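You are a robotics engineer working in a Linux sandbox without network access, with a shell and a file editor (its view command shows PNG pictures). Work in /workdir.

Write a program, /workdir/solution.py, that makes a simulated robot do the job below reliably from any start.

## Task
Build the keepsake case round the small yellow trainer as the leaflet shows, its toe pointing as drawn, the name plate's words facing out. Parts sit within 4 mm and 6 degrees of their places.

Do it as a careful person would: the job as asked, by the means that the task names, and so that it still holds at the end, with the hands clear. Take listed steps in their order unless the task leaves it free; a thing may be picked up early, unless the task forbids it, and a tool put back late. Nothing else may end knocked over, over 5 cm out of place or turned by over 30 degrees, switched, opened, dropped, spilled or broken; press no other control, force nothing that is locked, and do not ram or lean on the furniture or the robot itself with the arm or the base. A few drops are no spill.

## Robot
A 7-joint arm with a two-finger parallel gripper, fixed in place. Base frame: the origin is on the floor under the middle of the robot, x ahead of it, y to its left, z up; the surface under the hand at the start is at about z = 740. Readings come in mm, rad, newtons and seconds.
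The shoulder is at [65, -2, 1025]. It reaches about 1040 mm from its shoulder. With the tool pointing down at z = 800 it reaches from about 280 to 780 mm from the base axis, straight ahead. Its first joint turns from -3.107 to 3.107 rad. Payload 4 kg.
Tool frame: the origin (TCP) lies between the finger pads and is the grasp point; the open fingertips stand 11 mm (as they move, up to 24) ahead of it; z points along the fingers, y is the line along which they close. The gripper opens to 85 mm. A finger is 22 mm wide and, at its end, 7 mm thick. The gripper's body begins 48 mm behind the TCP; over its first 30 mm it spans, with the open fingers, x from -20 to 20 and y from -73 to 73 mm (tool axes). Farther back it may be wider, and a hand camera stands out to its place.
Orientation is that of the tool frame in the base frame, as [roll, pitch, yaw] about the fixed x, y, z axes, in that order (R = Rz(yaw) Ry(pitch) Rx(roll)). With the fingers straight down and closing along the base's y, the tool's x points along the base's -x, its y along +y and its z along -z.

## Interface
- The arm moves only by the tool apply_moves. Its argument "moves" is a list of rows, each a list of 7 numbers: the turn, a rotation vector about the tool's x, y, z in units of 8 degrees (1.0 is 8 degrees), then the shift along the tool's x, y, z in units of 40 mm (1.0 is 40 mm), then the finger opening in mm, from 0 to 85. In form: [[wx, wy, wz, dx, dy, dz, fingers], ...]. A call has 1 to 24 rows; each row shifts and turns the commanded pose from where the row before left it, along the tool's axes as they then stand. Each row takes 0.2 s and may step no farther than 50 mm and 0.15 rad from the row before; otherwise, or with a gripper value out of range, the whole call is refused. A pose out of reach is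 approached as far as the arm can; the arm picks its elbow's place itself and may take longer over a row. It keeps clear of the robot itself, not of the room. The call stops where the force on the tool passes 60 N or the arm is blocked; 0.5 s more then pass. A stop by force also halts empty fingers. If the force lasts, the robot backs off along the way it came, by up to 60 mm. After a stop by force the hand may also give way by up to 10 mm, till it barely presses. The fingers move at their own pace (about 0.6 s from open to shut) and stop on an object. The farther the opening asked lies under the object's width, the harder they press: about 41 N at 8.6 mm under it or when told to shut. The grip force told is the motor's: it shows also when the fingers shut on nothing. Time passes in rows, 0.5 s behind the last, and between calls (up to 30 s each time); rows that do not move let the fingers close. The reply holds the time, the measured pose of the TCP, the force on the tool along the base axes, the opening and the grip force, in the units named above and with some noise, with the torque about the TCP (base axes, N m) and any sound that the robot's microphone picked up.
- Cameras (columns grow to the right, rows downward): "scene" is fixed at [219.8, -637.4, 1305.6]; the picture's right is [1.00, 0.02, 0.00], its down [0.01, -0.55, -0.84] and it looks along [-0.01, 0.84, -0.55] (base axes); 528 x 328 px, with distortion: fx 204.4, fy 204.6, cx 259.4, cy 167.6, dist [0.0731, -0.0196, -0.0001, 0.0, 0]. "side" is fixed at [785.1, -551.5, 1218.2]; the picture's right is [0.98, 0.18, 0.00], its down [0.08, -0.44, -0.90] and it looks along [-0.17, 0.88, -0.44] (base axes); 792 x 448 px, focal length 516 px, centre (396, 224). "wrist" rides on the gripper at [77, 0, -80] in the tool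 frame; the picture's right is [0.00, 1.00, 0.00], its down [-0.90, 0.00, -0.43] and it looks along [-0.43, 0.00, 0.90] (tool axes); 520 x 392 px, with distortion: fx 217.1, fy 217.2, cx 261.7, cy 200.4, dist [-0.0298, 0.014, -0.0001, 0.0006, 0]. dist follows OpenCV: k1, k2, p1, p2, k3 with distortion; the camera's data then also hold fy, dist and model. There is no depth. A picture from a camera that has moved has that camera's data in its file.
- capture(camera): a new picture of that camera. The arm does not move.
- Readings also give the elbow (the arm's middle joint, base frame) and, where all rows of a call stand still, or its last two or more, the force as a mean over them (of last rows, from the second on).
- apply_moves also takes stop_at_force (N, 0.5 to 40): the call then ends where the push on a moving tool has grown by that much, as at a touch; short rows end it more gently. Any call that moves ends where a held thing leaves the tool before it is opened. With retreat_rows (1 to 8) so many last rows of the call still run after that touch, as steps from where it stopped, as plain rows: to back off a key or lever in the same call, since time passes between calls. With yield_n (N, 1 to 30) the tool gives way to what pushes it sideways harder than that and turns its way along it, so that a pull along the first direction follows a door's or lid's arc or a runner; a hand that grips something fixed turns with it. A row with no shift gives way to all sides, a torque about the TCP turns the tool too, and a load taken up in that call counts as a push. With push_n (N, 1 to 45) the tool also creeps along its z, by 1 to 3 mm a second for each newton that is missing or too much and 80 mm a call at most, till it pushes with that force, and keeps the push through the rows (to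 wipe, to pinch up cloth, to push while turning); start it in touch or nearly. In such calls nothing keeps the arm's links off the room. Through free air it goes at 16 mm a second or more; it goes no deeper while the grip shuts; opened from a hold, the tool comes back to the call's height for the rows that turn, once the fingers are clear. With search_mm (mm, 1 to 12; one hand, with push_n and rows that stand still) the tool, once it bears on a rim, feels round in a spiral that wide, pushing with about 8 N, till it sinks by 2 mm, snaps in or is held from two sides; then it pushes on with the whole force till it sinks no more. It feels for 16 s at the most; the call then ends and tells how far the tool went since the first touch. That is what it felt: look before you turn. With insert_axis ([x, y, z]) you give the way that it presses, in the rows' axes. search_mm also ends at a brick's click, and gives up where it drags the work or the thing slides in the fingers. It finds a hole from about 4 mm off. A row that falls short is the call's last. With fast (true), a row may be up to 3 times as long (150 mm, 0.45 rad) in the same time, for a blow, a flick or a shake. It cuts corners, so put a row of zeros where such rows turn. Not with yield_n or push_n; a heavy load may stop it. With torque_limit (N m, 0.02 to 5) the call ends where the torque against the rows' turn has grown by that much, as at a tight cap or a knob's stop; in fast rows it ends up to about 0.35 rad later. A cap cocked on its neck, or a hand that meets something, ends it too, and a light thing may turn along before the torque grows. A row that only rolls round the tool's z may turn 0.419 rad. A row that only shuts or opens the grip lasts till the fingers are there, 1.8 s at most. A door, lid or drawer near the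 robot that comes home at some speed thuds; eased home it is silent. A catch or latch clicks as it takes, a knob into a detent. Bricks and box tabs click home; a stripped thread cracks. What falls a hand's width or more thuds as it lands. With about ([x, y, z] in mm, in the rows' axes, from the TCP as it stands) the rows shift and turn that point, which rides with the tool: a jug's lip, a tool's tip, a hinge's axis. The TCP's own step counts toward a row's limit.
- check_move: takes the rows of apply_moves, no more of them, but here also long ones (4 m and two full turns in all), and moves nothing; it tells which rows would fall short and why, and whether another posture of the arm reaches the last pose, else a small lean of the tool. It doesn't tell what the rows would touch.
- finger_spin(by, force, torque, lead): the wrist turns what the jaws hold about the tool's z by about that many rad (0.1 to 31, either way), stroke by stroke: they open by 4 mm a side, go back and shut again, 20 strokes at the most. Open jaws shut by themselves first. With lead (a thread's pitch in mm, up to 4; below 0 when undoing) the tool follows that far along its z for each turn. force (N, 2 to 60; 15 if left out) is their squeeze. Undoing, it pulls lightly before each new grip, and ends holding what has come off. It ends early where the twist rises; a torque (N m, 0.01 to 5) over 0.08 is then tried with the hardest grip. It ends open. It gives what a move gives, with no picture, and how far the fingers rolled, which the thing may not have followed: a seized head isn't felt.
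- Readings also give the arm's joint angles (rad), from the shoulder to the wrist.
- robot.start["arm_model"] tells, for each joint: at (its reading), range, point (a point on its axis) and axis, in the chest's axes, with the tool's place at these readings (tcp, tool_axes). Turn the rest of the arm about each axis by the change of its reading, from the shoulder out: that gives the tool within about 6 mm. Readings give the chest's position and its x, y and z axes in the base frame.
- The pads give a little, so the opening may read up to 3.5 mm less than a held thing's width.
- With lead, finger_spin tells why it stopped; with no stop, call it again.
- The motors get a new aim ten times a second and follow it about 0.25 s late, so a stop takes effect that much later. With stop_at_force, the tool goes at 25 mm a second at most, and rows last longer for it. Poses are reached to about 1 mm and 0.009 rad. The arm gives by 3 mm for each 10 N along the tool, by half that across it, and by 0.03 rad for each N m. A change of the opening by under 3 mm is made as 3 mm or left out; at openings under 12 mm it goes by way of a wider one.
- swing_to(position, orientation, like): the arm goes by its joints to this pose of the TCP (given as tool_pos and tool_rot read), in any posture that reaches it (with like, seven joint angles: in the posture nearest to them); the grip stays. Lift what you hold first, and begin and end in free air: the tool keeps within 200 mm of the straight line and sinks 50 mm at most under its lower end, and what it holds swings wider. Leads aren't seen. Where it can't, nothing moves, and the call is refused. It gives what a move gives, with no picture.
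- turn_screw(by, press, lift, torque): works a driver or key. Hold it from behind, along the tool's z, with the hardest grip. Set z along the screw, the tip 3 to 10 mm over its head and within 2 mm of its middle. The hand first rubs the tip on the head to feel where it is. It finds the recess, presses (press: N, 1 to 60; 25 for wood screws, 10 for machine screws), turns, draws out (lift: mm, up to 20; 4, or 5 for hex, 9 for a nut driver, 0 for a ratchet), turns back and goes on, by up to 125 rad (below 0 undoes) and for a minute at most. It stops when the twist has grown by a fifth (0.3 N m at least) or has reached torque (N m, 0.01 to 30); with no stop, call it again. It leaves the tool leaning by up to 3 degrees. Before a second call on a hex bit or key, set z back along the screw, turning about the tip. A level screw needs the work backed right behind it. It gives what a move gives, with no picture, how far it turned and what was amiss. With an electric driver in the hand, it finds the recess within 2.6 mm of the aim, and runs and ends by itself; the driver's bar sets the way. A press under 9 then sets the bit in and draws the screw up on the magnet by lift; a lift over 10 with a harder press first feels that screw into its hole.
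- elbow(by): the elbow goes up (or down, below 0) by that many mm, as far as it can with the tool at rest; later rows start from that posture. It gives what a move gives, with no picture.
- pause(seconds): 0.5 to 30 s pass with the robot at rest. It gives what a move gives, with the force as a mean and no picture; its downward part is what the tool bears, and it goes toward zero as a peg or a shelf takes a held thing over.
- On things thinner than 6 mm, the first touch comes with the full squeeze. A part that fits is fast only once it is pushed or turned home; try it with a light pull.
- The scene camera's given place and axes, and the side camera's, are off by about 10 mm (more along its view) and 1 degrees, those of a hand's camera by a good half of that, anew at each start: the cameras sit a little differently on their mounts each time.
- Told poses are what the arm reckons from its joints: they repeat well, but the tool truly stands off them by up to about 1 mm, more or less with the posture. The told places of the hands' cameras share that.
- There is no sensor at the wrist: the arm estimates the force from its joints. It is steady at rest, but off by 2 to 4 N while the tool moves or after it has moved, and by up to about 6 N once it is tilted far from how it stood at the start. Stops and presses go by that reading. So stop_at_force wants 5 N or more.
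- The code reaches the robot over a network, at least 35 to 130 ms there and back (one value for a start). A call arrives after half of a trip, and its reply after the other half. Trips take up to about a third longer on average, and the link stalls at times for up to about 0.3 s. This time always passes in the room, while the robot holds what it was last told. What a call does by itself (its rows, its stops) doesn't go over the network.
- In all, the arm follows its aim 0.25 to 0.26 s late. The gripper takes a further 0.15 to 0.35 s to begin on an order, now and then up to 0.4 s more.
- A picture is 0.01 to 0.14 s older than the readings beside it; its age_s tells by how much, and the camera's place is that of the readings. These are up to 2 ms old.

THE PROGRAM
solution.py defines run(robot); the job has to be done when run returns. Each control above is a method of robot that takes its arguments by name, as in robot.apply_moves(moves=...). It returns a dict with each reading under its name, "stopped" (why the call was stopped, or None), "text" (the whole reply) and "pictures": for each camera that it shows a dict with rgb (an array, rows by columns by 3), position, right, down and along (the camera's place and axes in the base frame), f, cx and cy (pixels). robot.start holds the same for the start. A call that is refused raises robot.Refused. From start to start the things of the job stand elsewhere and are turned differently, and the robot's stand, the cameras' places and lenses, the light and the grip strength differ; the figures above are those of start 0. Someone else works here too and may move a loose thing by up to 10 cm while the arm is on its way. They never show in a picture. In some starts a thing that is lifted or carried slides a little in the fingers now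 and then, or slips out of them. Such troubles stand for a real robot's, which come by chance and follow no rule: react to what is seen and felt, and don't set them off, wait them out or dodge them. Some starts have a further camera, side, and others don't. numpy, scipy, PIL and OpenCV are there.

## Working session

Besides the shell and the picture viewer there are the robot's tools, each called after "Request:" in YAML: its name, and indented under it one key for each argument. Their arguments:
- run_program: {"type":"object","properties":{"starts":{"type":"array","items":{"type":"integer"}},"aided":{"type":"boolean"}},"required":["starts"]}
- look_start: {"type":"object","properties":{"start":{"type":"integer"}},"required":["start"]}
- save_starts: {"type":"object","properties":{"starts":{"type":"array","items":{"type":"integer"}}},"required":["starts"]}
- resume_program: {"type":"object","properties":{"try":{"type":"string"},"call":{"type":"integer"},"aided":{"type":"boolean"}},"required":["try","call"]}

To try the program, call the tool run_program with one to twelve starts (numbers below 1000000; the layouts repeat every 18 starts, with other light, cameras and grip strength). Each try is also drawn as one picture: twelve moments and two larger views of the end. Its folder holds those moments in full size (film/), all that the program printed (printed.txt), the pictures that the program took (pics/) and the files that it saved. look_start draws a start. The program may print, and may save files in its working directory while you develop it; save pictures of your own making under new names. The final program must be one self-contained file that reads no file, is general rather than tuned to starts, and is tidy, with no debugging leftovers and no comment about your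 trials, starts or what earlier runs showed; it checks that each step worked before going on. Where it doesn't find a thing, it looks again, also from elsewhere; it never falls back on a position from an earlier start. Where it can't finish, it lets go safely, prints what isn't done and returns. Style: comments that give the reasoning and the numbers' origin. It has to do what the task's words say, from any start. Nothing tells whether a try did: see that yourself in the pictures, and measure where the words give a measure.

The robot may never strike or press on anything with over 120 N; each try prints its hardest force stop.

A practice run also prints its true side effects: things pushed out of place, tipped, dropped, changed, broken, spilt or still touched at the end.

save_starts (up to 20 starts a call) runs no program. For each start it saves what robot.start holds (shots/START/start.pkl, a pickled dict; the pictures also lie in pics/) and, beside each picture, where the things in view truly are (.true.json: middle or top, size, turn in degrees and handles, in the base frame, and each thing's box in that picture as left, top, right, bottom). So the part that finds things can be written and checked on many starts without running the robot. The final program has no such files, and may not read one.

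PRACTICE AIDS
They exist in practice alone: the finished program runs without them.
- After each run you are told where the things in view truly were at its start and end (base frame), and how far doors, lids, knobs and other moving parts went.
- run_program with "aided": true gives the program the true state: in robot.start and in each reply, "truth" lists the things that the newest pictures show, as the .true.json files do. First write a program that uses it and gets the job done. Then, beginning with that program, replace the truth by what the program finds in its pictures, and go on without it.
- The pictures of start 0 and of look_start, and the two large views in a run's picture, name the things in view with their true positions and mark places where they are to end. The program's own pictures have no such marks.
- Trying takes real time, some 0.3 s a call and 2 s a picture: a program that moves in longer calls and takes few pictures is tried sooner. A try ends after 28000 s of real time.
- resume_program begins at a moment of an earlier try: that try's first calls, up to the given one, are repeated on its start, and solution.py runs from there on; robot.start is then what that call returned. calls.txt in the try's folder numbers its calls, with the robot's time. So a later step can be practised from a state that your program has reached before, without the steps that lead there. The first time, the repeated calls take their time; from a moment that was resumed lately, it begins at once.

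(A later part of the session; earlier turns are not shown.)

Request:
run_program:
  starts: [48,49,50,51,52,53,54,55,56,57,58,59]
  aided: true

```text
start 48: the program ran to its end; ended at 929 s after 406 calls; force stops 0; side effects: none; picture: runs/022_start48/film.png
truly, at the start (base frame, mm): oak case base middle [500.0, 302.0, 750.0], turned 48.0 degrees; case back wall middle [246.0, 567.0, 809.0], turned 45.0 degrees; grooved post middle [594.0, 128.0, 809.0], turned -50.0 degrees; grooved post middle [633.0, 82.0, 809.0], turned -50.0 degrees; small yellow trainer middle [714.0, 187.0, 785.0], turned 40.0 degrees; short pane middle [294.0, 420.0, 799.0], turned 45.0 degrees; short pane middle [393.0, 519.0, 799.0], turned 45.0 degrees; long pane middle [294.0, 519.0, 799.0], turned 45.0 degrees; name plate middle [573.0, 71.0, 764.0], turned -50.0 degrees; oak case lid middle [795.0, -21.0, 767.0], turned -46.0 degrees; pane rack middle [295.0, 518.0, 753.0], turned -45.0 degrees
truly, at the end (base frame, mm): oak case base middle [500.0, 302.0, 750.0], turned 48.0 degrees; case back wall middle [455.0, 342.0, 805.0], turned 48.0 degrees; grooved post middle [455.0, 191.0, 805.0], turned 48.0 degrees; grooved post middle [605.0, 359.0, 805.0], turned 138.0 degrees; small yellow trainer middle [493.0, 309.0, 797.0], turned 48.0 degrees; short pane middle [417.0, 225.0, 810.0], turned -42.0 degrees; short pane middle [567.0, 393.0, 810.0], turned -42.0 degrees; long pane middle [530.0, 276.0, 810.0], turned 48.0 degrees; name plate middle [550.0, 258.0, 767.0], turned 48.0 degrees; oak case lid middle [492.0, 309.0, 870.0], turned 48.0 degrees; pane rack middle [295.0, 518.0, 753.0], turned -45.0 degrees; leaflet middle [692.0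, 570.0, 873.0], turned -43.0 degrees; case lid board middle [719.0, 95.0, 752.0], turned -50.0 degrees
slipped back wall
Trouble with the back wall: the back wall slipped out of the fingers.
The case is built.
cpu 95

start 49: the program ran to its end; ended at 626 s after 309 calls; force stops 0; side effects: none; picture: runs/022_start49/film.png
truly, at the start (base frame, mm): oak case base middle [461.0, 404.0, 750.0], turned -51.0 degrees; case back wall middle [231.0, 684.0, 809.0], turned 36.0 degrees; grooved post middle [548.0, 217.0, 809.0], turned -43.0 degrees; grooved post middle [592.0, 176.0, 809.0], turned -43.0 degrees; small yellow trainer middle [659.0, 291.0, 785.0], turned 47.0 degrees; short pane middle [255.0, 531.0, 799.0], turned 36.0 degrees; short pane middle [368.0, 613.0, 799.0], turned 36.0 degrees; long pane middle [271.0, 629.0, 799.0], turned 36.0 degrees; name plate middle [534.0, 158.0, 764.0], turned -43.0 degrees; oak case lid middle [819.0, 144.0, 764.0], turned -94.0 degrees; pane rack middle [272.0, 627.0, 753.0], turned -54.0 degrees
truly, at the end (base frame, mm): oak case base middle [461.0, 404.0, 750.0], turned -51.0 degrees; case back wall middle [508.0, 442.0, 804.0], turned -51.0 degrees; grooved post middle [359.0, 467.0, 804.0], turned -51.0 degrees; grooved post middle [501.0, 291.0, 804.0], turned 39.0 degrees; small yellow trainer middle [469.0, 412.0, 797.0], turned -51.0 degrees; short pane middle [397.0, 498.0, 810.0], turned 39.0 degrees; short pane middle [539.0, 323.0, 810.0], turned 39.0 degrees; long pane middle [430.0, 379.0, 810.0], turned 129.0 degrees; name plate middle [410.0, 363.0, 767.0], turned -51.0 degrees; oak case lid middle [470.0, 411.0, 870.0], turned -51.0 degrees; pane rack middle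 [272.0, 627.0, 753.0], turned -54.0 degrees; case lid board middle [676.0, 201.0, 752.0], turned -43.0 degrees; leaflet middle [706.0, 627.0, 873.0], turned -54.0 degrees
The case is built.
cpu 44

start 50: the program ran to its end; ended at 857 s after 386 calls; force stops 0; side effects: none; picture: runs/022_start50/film.png
truly, at the start (base frame, mm): oak case base middle [487.0, 189.0, 750.0], turned 40.0 degrees; case back wall middle [250.0, 453.0, 809.0], turned 42.0 degrees; grooved post middle [565.0, 8.0, 809.0], turned -49.0 degrees; grooved post middle [605.0, -37.0, 809.0], turned -49.0 degrees; small yellow trainer middle [684.0, 71.0, 785.0], turned 41.0 degrees; short pane middle [290.0, 303.0, 799.0], turned 42.0 degrees; short pane middle [394.0, 397.0, 799.0], turned 42.0 degrees; long pane middle [295.0, 402.0, 799.0], turned 42.0 degrees; name plate middle [546.0, -50.0, 764.0], turned -49.0 degrees; oak case lid middle [783.0, -80.0, 767.0], turned -149.0 degrees; case lid board middle [691.0, -21.0, 752.0], turned -49.0 degrees
truly, at the end (base frame, mm): oak case base middle [487.0, 189.0, 750.0], turned 40.0 degrees; case back wall middle [448.0, 235.0, 804.0], turned 40.0 degrees; grooved post middle [425.0, 86.0, 804.0], turned 40.0 degrees; grooved post middle [598.0, 231.0, 804.0], turned 130.0 degrees; small yellow trainer middle [480.0, 196.0, 797.0], turned 40.0 degrees; short pane middle [290.0, 303.0, 799.0], turned 42.0 degrees; short pane middle [394.0, 397.0, 799.0], turned 42.0 degrees; long pane middle [295.0, 402.0, 799.0], turned 42.0 degrees; name plate middle [546.0, -50.0, 764.0], turned -49.0 degrees; oak case lid middle [783.0, -80.0, 767.0], turned -149.0 degrees; case lid board middle [691.0, -21.0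, 752.0], turned -49.0 degrees; leaflet middle [725.0, 351.0, 873.0], turned -45.0 degrees
Trouble with the back wall: the arm was stopped on its way (the arm was blocked (hand on something outside); the commanded pose is now the measured one).
Stopped: the left pane is not to be found. Not in place: left pane, right pane, long pane, name plate, lid.
cpu 177

start 51: the program ran to its end; ended at 613 s after 297 calls; force stops 0; side effects: none; picture: runs/022_start51/film.png
truly, at the start (base frame, mm): oak case base middle [413.0, 326.0, 750.0], turned -114.0 degrees; case back wall middle [165.0, 571.0, 809.0], turned 51.0 degrees; grooved post middle [481.0, 155.0, 809.0], turned -45.0 degrees; grooved post middle [524.0, 113.0, 809.0], turned -45.0 degrees; small yellow trainer middle [595.0, 225.0, 785.0], turned 45.0 degrees; short pane middle [229.0, 430.0, 799.0], turned 51.0 degrees; short pane middle [317.0, 539.0, 799.0], turned 51.0 degrees; long pane middle [218.0, 528.0, 799.0], turned 51.0 degrees; name plate middle [465.0, 97.0, 764.0], turned -45.0 degrees; oak case lid middle [690.0, 57.0, 767.0], turned -120.0 degrees; case lid board middle [609.0, 134.0, 752.0], turned -45.0 degrees
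truly, at the end (base frame, mm): oak case base middle [414.0, 327.0, 750.0], turned -114.0 degrees; case back wall middle [469.0, 302.0, 804.0], turned -114.0 degrees; grooved post middle [423.0, 446.0, 804.0], turned -115.0 degrees; grooved post middle [332.0, 239.0, 804.0], turned -24.0 degrees; small yellow trainer middle [423.0, 324.0, 797.0], turned -115.0 degrees; short pane middle [470.0, 426.0, 810.0], turned -24.0 degrees; short pane middle [378.0, 219.0, 810.0], turned -24.0 degrees; long pane middle [377.0, 343.0, 810.0], turned 66.0 degrees; name plate middle [355.0, 353.0, 767.0], turned -114.0 degrees; oak case lid middle [424.0, 322.0, 870.0], turned -114.0 degrees; pane rack middle [220.0, 527.0, 753.0], turned -39.0 degrees; leaflet middle [639.0, 537.0, 873.0], turned -37.0 degrees; case lid board middle [609.0, 134.0, 752.0], turned -45.0 degrees
The case is built.
cpu 43

start 52: the program ran to its end; ended at 587 s after 301 calls; force stops 0; side effects: none; picture: runs/022_start52/film.png
truly, at the start (base frame, mm): oak case base middle [526.0, 241.0, 750.0], turned -101.0 degrees; case back wall middle [306.0, 513.0, 809.0], turned 54.0 degrees; grooved post middle [634.0, 83.0, 809.0], turned -45.0 degrees; grooved post middle [677.0, 40.0, 809.0], turned -45.0 degrees; small yellow trainer middle [748.0, 153.0, 785.0], turned 45.0 degrees; short pane middle [377.0, 376.0, 799.0], turned 54.0 degrees; short pane middle [459.0, 490.0, 799.0], turned 54.0 degrees; long pane middle [361.0, 474.0, 799.0], turned 54.0 degrees; name plate middle [618.0, 24.0, 764.0], turned -45.0 degrees; oak case lid middle [890.0, -6.0, 767.0], turned 151.0 degrees; pane rack middle [362.0, 473.0, 753.0], turned -36.0 degrees; leaflet middle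 [756.0, 476.0, 873.0], turned -44.0 degrees; case lid board middle [762.0, 62.0, 752.0], turned -45.0 degrees
truly, at the end (base frame, mm): oak case base middle [526.0, 241.0, 750.0], turned -101.0 degrees; case back wall middle [586.0, 230.0, 804.0], turned -101.0 degrees; grooved post middle [508.0, 359.0, 804.0], turned -101.0 degrees; grooved post middle [467.0, 137.0, 805.0], turned -10.0 degrees; small yellow trainer middle [536.0, 239.0, 797.0], turned -101.0 degrees; short pane middle [558.0, 350.0, 810.0], turned -11.0 degrees; short pane middle [516.0, 128.0, 810.0], turned -10.0 degrees; long pane middle [488.0, 248.0, 810.0], turned 79.0 degrees; name plate middle [462.0, 252.0, 767.0], turned -101.0 degrees; oak case lid middle [537.0, 240.0, 870.0], turned -100.0 degrees; pane rack middle [362.0, 473.0, 753.0], turned -36.0 degrees; leaflet middle [756.0, 476.0, 873.0], turned -44.0 degrees; case lid board middle [762.0, 62.0, 752.0], turned -45.0 degrees
The case is built.
cpu 42

start 53: the program ran to its end; ended at 736 s after 381 calls; force stops 0; side effects: none; picture: runs/022_start53/film.png
truly, at the start (base frame, mm): oak case base middle [425.0, 230.0, 750.0], turned -138.0 degrees; case back wall middle [226.0, 471.0, 809.0], turned 39.0 degrees; grooved post middle [566.0, 23.0, 809.0], turned -50.0 degrees; grooved post middle [605.0, -23.0, 809.0], turned -50.0 degrees; small yellow trainer middle [685.0, 83.0, 785.0], turned 40.0 degrees; short pane middle [259.0, 320.0, 799.0], turned 39.0 degrees; short pane middle [367.0, 408.0, 799.0], turned 39.0 degrees; long pane middle [269.0, 418.0, 799.0], turned 39.0 degrees; name plate middle [545.0, -34.0, 764.0], turned -50.0 degrees; oak case lid middle [758.0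, -118.0, 767.0], turned 46.0 degrees; case lid board middle [691.0, -9.0, 752.0], turned -50.0 degrees
truly, at the end (base frame, mm): oak case base middle [425.0, 230.0, 750.0], turned -139.0 degrees; case back wall middle [465.0, 185.0, 804.0], turned -139.0 degrees; grooved post middle [483.0, 334.0, 804.0], turned -139.0 degrees; grooved post middle [314.0, 185.0, 804.0], turned -49.0 degrees; small yellow trainer middle [431.0, 223.0, 797.0], turned -139.0 degrees; short pane middle [517.0, 297.0, 810.0], turned -49.0 degrees; short pane middle [347.0, 147.0, 810.0], turned -49.0 degrees; long pane middle [399.0, 259.0, 810.0], turned 41.0 degrees; name plate middle [381.0, 279.0, 767.0], turned -138.0 degrees; oak case lid middle [431.0, 222.0, 870.0], turned 41.0 degrees; pane rack middle [270.0, 417.0, 753.0], turned -51.0 degrees; leaflet middle [686.0, 423.0, 873.0], turned -42.0 degrees; case lid board middle [691.0, -9.0, 752.0], turned -50.0 degrees
Trouble with the lid: the lid does not go in.
SLID lid
The case is built.
cpu 43

start 54: the program ran to its end; ended at 985 s after 509 calls; force stops 0; side effects: none; picture: runs/022_start54/film.png
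truly, at the start (base frame, mm): oak case base middle [534.0, 333.0, 750.0], turned -147.0 degrees; case back wall middle [300.0, 584.0, 809.0], turned 48.0 degrees; grooved post middle [664.0, 127.0, 809.0], turned -46.0 degrees; grooved post middle [706.0, 84.0, 809.0], turned -46.0 degrees; small yellow trainer middle [780.0, 195.0, 785.0], turned 44.0 degrees; short pane middle [356.0, 440.0, 799.0], turned 48.0 degrees; short pane middle [449.0, 544.0, 799.0], turned 48.0 degrees; long pane middle [350.0, 539.0, 799.0], turned 48.0 degrees; name plate middle [647.0, 69.0, 764.0], turned -46.0 degrees; oak case lid middle [804.0, 0.0, 766.0], turned -135.0 degrees
truly, at the end (base frame, mm): oak case base middle [537.0, 336.0, 750.0], turned -165.0 degrees; case back wall middle [553.0, 277.0, 804.0], turned -165.0 degrees; grooved post middle [636.0, 404.0, 804.0], turned -164.0 degrees; grooved post middle [418.0, 344.0, 804.0], turned -75.0 degrees; small yellow trainer middle [540.0, 324.0, 797.0], turned -164.0 degrees; short pane middle [367.0, 453.0, 799.0], turned 48.0 degrees; short pane middle [449.0, 544.0, 799.0], turned 48.0 degrees; long pane middle [350.0, 539.0, 799.0], turned 48.0 degrees; name plate middle [647.0, 69.0, 764.0], turned -46.0 degrees; oak case lid middle [804.0, -1.0, 766.0], turned -135.0 degrees; leaflet middle [822.0, 495.0, 873.0], turned -35.0 degrees; case lid board middle [791.0, 104.0, 752.0], turned -46.0 degrees
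Trouble with the left pane: the left pane does not go in.
Trouble with the left pane: the left pane does not go in.
Stopped: the left pane is not to be found. Not in place: left pane, right pane, long pane, name plate, lid.
cpu 124

start 55: the program ran to its end; ended at 651 s after 253 calls; force stops 0; side effects: none; picture: runs/022_start55/film.png
truly, at the start (base frame, mm): oak case base middle [448.0, 219.0, 750.0], turned 22.0 degrees; case back wall middle [228.0, 447.0, 809.0], turned 49.0 degrees; grooved post middle [543.0, -5.0, 809.0], turned -37.0 degrees; grooved post middle [591.0, -41.0, 809.0], turned -37.0 degrees; small yellow trainer middle [646.0, 81.0, 785.0], turned 53.0 degrees; short pane middle [286.0, 303.0, 799.0], turned 49.0 degrees; short pane middle [378.0, 408.0, 799.0], turned 49.0 degrees; long pane middle [279.0, 402.0, 799.0], turned 49.0 degrees; name plate middle [535.0, -65.0, 764.0], turned -37.0 degrees; oak case lid middle [805.0, -52.0, 767.0], turned 11.0 degrees; case lid board middle [672.0, -8.0, 752.0], turned -37.0 degrees; leaflet middle [665.0, 410.0, 873.0], turned -47.0 degrees
truly, at the end (base frame, mm): oak case base middle [448.0, 219.0, 750.0], turned 22.0 degrees; case back wall middle [425.0, 275.0, 804.0], turned 22.0 degrees; grooved post middle [358.0, 140.0, 804.0], turned 22.0 degrees; grooved post middle [567.0, 224.0, 804.0], turned 112.0 degrees; small yellow trainer middle [443.0, 230.0, 797.0], turned 23.0 degrees; short pane middle [286.0, 303.0, 799.0], turned 49.0 degrees; short pane middle [378.0, 408.0, 799.0], turned 49.0 degrees; long pane middle [279.0, 402.0, 799.0], turned 49.0 degrees; name plate middle [535.0, -65.0, 764.0], turned -37.0 degrees; oak case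 lid middle [805.0, -52.0, 767.0], turned 11.0 degrees; pane rack middle [281.0, 400.0, 753.0], turned -41.0 degrees; leaflet middle [665.0, 410.0, 873.0], turned -47.0 degrees; case lid board middle [672.0, -8.0, 752.0], turned -37.0 degrees
Trouble with the trainer: the trainer is not seen in its place.
Stopped: the trainer is not to be found. Not in place: trainer, left pane, right pane, long pane, name plate, lid.
cpu 144

start 56: the program ran to its end; ended at 673 s after 330 calls; force stops 0; side effects: none; picture: runs/022_start56/film.png
truly, at the start (base frame, mm): oak case base middle [589.0, 336.0, 750.0], turned 56.0 degrees; case back wall middle [369.0, 552.0, 809.0], turned 41.0 degrees; grooved post middle [669.0, 122.0, 809.0], turned -46.0 degrees; grooved post middle [710.0, 78.0, 809.0], turned -46.0 degrees; small yellow trainer middle [784.0, 189.0, 785.0], turned 44.0 degrees; short pane middle [405.0, 402.0, 799.0], turned 41.0 degrees; short pane middle [512.0, 493.0, 799.0], turned 41.0 degrees; long pane middle [413.0, 501.0, 799.0], turned 41.0 degrees; name plate middle [651.0, 64.0, 764.0], turned -46.0 degrees; oak case lid middle [915.0, 26.0, 767.0], turned 82.0 degrees; case lid board middle [795.0, 97.0, 752.0], turned -46.0 degrees
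truly, at the end (base frame, mm): oak case base middle [551.0, 310.0, 750.0], turned 56.0 degrees; case back wall middle [501.0, 344.0, 804.0], turned 56.0 degrees; grooved post middle [521.0, 194.0, 804.0], turned 56.0 degrees; grooved post middle [647.0, 383.0, 804.0], turned 146.0 degrees; small yellow trainer middle [543.0, 316.0, 797.0], turned 56.0 degrees; short pane middle [480.0, 222.0, 810.0], turned -34.0 degrees; short pane middle [605.0, 410.0, 810.0], turned -34.0 degrees; long pane middle [584.0, 288.0, 810.0], turned 56.0 degrees; name plate middle [606.0, 274.0, 767.0], turned 56.0 degrees; oak case lid middle [542.0, 316.0, 870.0], turned 56.0 degrees; pane rack middle [414.0, 499.0, 753.0], turned -49.0 degrees; leaflet middle [766.0, 529.0, 873.0], turned -45.0 degrees; case lid board middle [795.0, 97.0, 752.0], turned -46.0 degrees
Trouble with the trainer: the trainer is not seen in its place.
The case is built.
cpu 43

start 57: the program ran to its end; ended at 592 s after 299 calls; force stops 0; side effects: none; picture: runs/022_start57/film.png
truly, at the start (base frame, mm): oak case base middle [609.0, 335.0, 750.0], turned -133.0 degrees; case back wall middle [354.0, 511.0, 809.0], turned 58.0 degrees; grooved post middle [687.0, 67.0, 809.0], turned -36.0 degrees; grooved post middle [736.0, 32.0, 809.0], turned -36.0 degrees; small yellow trainer middle [789.0, 154.0, 785.0], turned 54.0 degrees; short pane middle [435.0, 379.0, 799.0], turned 58.0 degrees; short pane middle [509.0, 498.0, 799.0], turned 58.0 degrees; long pane middle [412.0, 475.0, 799.0], turned 58.0 degrees; name plate middle [680.0, 7.0, 764.0], turned -36.0 degrees; oak case lid middle [915.0, 2.0, 767.0], turned -156.0 degrees; case lid board middle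 [816.0, 67.0, 752.0], turned -36.0 degrees
truly, at the end (base frame, mm): oak case base middle [588.0, 323.0, 750.0], turned -115.0 degrees; case back wall middle [643.0, 297.0, 804.0], turned -115.0 degrees; grooved post middle [601.0, 442.0, 804.0], turned -116.0 degrees; grooved post middle [503.0, 238.0, 804.0], turned -26.0 degrees; small yellow trainer middle [599.0, 319.0, 797.0], turned -115.0 degrees; short pane middle [647.0, 421.0, 810.0], turned -25.0 degrees; short pane middle [549.0, 217.0, 810.0], turned -25.0 degrees; long pane middle [552.0, 341.0, 810.0], turned 65.0 degrees; name plate middle [528.0, 351.0, 767.0], turned -115.0 degrees; oak case lid middle [597.0, 318.0, 870.0], turned -115.0 degrees; pane rack middle [414.0, 474.0, 753.0], turned -32.0 degrees; leaflet middle [873.0, 459.0, 873.0], turned -50.0 degrees; case lid board middle [816.0, 67.0, 752.0], turned -36.0 degrees
The case is built.
cpu 41

start 58: the program ran to its end; ended at 408 s after 206 calls; force stops 0; side effects: none; picture: runs/022_start58/film.png
truly, at the start (base frame, mm): oak case base middle [568.0, 385.0, 750.0], turned 44.0 degrees; case back wall middle [358.0, 606.0, 809.0], turned 42.0 degrees; grooved post middle [643.0, 194.0, 809.0], turned -38.0 degrees; grooved post middle [690.0, 158.0, 809.0], turned -38.0 degrees; small yellow trainer middle [747.0, 278.0, 785.0], turned 52.0 degrees; short pane middle [399.0, 457.0, 799.0], turned 42.0 degrees; short pane middle [503.0, 551.0, 799.0], turned 42.0 degrees; long pane middle [404.0, 556.0, 799.0], turned 42.0 degrees; name plate middle [634.0, 134.0, 764.0], turned -38.0 degrees; oak case lid middle [822.0, 73.0, 765.0], turned -138.0 degrees
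truly, at the end (base frame, mm): oak case base middle [541.0, 360.0, 750.0], turned 28.0 degrees; case back wall middle [512.0, 414.0, 804.0], turned 28.0 degrees; grooved post middle [460.0, 272.0, 804.0], turned 28.0 degrees; grooved post middle [659.0, 379.0, 804.0], turned 118.0 degrees; small yellow trainer middle [537.0, 367.0, 797.0], turned 27.0 degrees; short pane middle [436.0, 317.0, 810.0], turned 118.0 degrees; short pane middle [503.0, 551.0, 799.0], turned 42.0 degrees; long pane middle [404.0, 556.0, 799.0], turned 42.0 degrees; name plate middle [634.0, 134.0, 764.0], turned -38.0 degrees; oak case lid middle [822.0, 73.0, 765.0], turned -138.0 degrees; pane rack middle [405.0, 555.0, 753.0], turned -48.0 degrees; leaflet middle [758.0, 636.0, 873.0], turned -43.0 degrees
Trouble with the right pane: no grip on the right pane will do for its place.
Trouble with the right pane: no grip on the right pane will do for its place.
Trouble with the right pane: no grip on the right pane will do for its place.
Trouble with the right pane: no grip on the right pane will do for its place.
Trouble with the right pane: no grip on the right pane will do for its place.
Trouble with the right pane: no grip on the right pane will do for its place.
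Trouble with the right pane: no grip on the right pane will do for its place.
Stopped: the right pane could not be put in. Not in place: right pane, long pane, name plate, lid.
cpu 42

start 59: the program ran to its end; ended at 617 s after 303 calls; force stops 0; side effects: none; picture: runs/022_start59/film.png
truly, at the start (base frame, mm): oak case base middle [474.0, 343.0, 750.0], turned 147.0 degrees; case back wall middle [258.0, 625.0, 809.0], turned 50.0 degrees; grooved post middle [608.0, 188.0, 809.0], turned -42.0 degrees; grooved post middle [652.0, 148.0, 809.0], turned -42.0 degrees; small yellow trainer middle [718.0, 263.0, 785.0], turned 48.0 degrees; short pane middle [318.0, 482.0, 799.0], turned 50.0 degrees; short pane middle [408.0, 589.0, 799.0], turned 50.0 degrees; long pane middle [310.0, 581.0, 799.0], turned 50.0 degrees; name plate middle [594.0, 129.0, 764.0], turned -42.0 degrees; oak case lid middle [806.0, 49.0, 767.0], turned -100.0 degrees
truly, at the end (base frame, mm): oak case base middle [474.0, 343.0, 750.0], turned 147.0 degrees; case back wall middle [442.0, 293.0, 804.0], turned 147.0 degrees; grooved post middle [591.0, 316.0, 805.0], turned 147.0 degrees; grooved post middle [401.0, 438.0, 804.0], turned -122.0 degrees; small yellow trainer middle [469.0, 334.0, 797.0], turned 148.0 degrees; short pane middle [564.0, 273.0, 810.0], turned 57.0 degrees; short pane middle [373.0, 395.0, 810.0], turned 57.0 degrees; long pane middle [497.0, 377.0, 810.0], turned -33.0 degrees; name plate middle [510.0, 399.0, 767.0], turned 147.0 degrees; oak case lid middle [469.0, 336.0, 870.0], turned -33.0 degrees; case lid board middle [736.0, 173.0, 752.0], turned -42.0 degrees; pane rack middle [311.0, 580.0, 753.0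], turned -40.0 degrees; leaflet middle [707.0, 617.0, 873.0], turned -41.0 degrees
The case is built.
cpu 41
```

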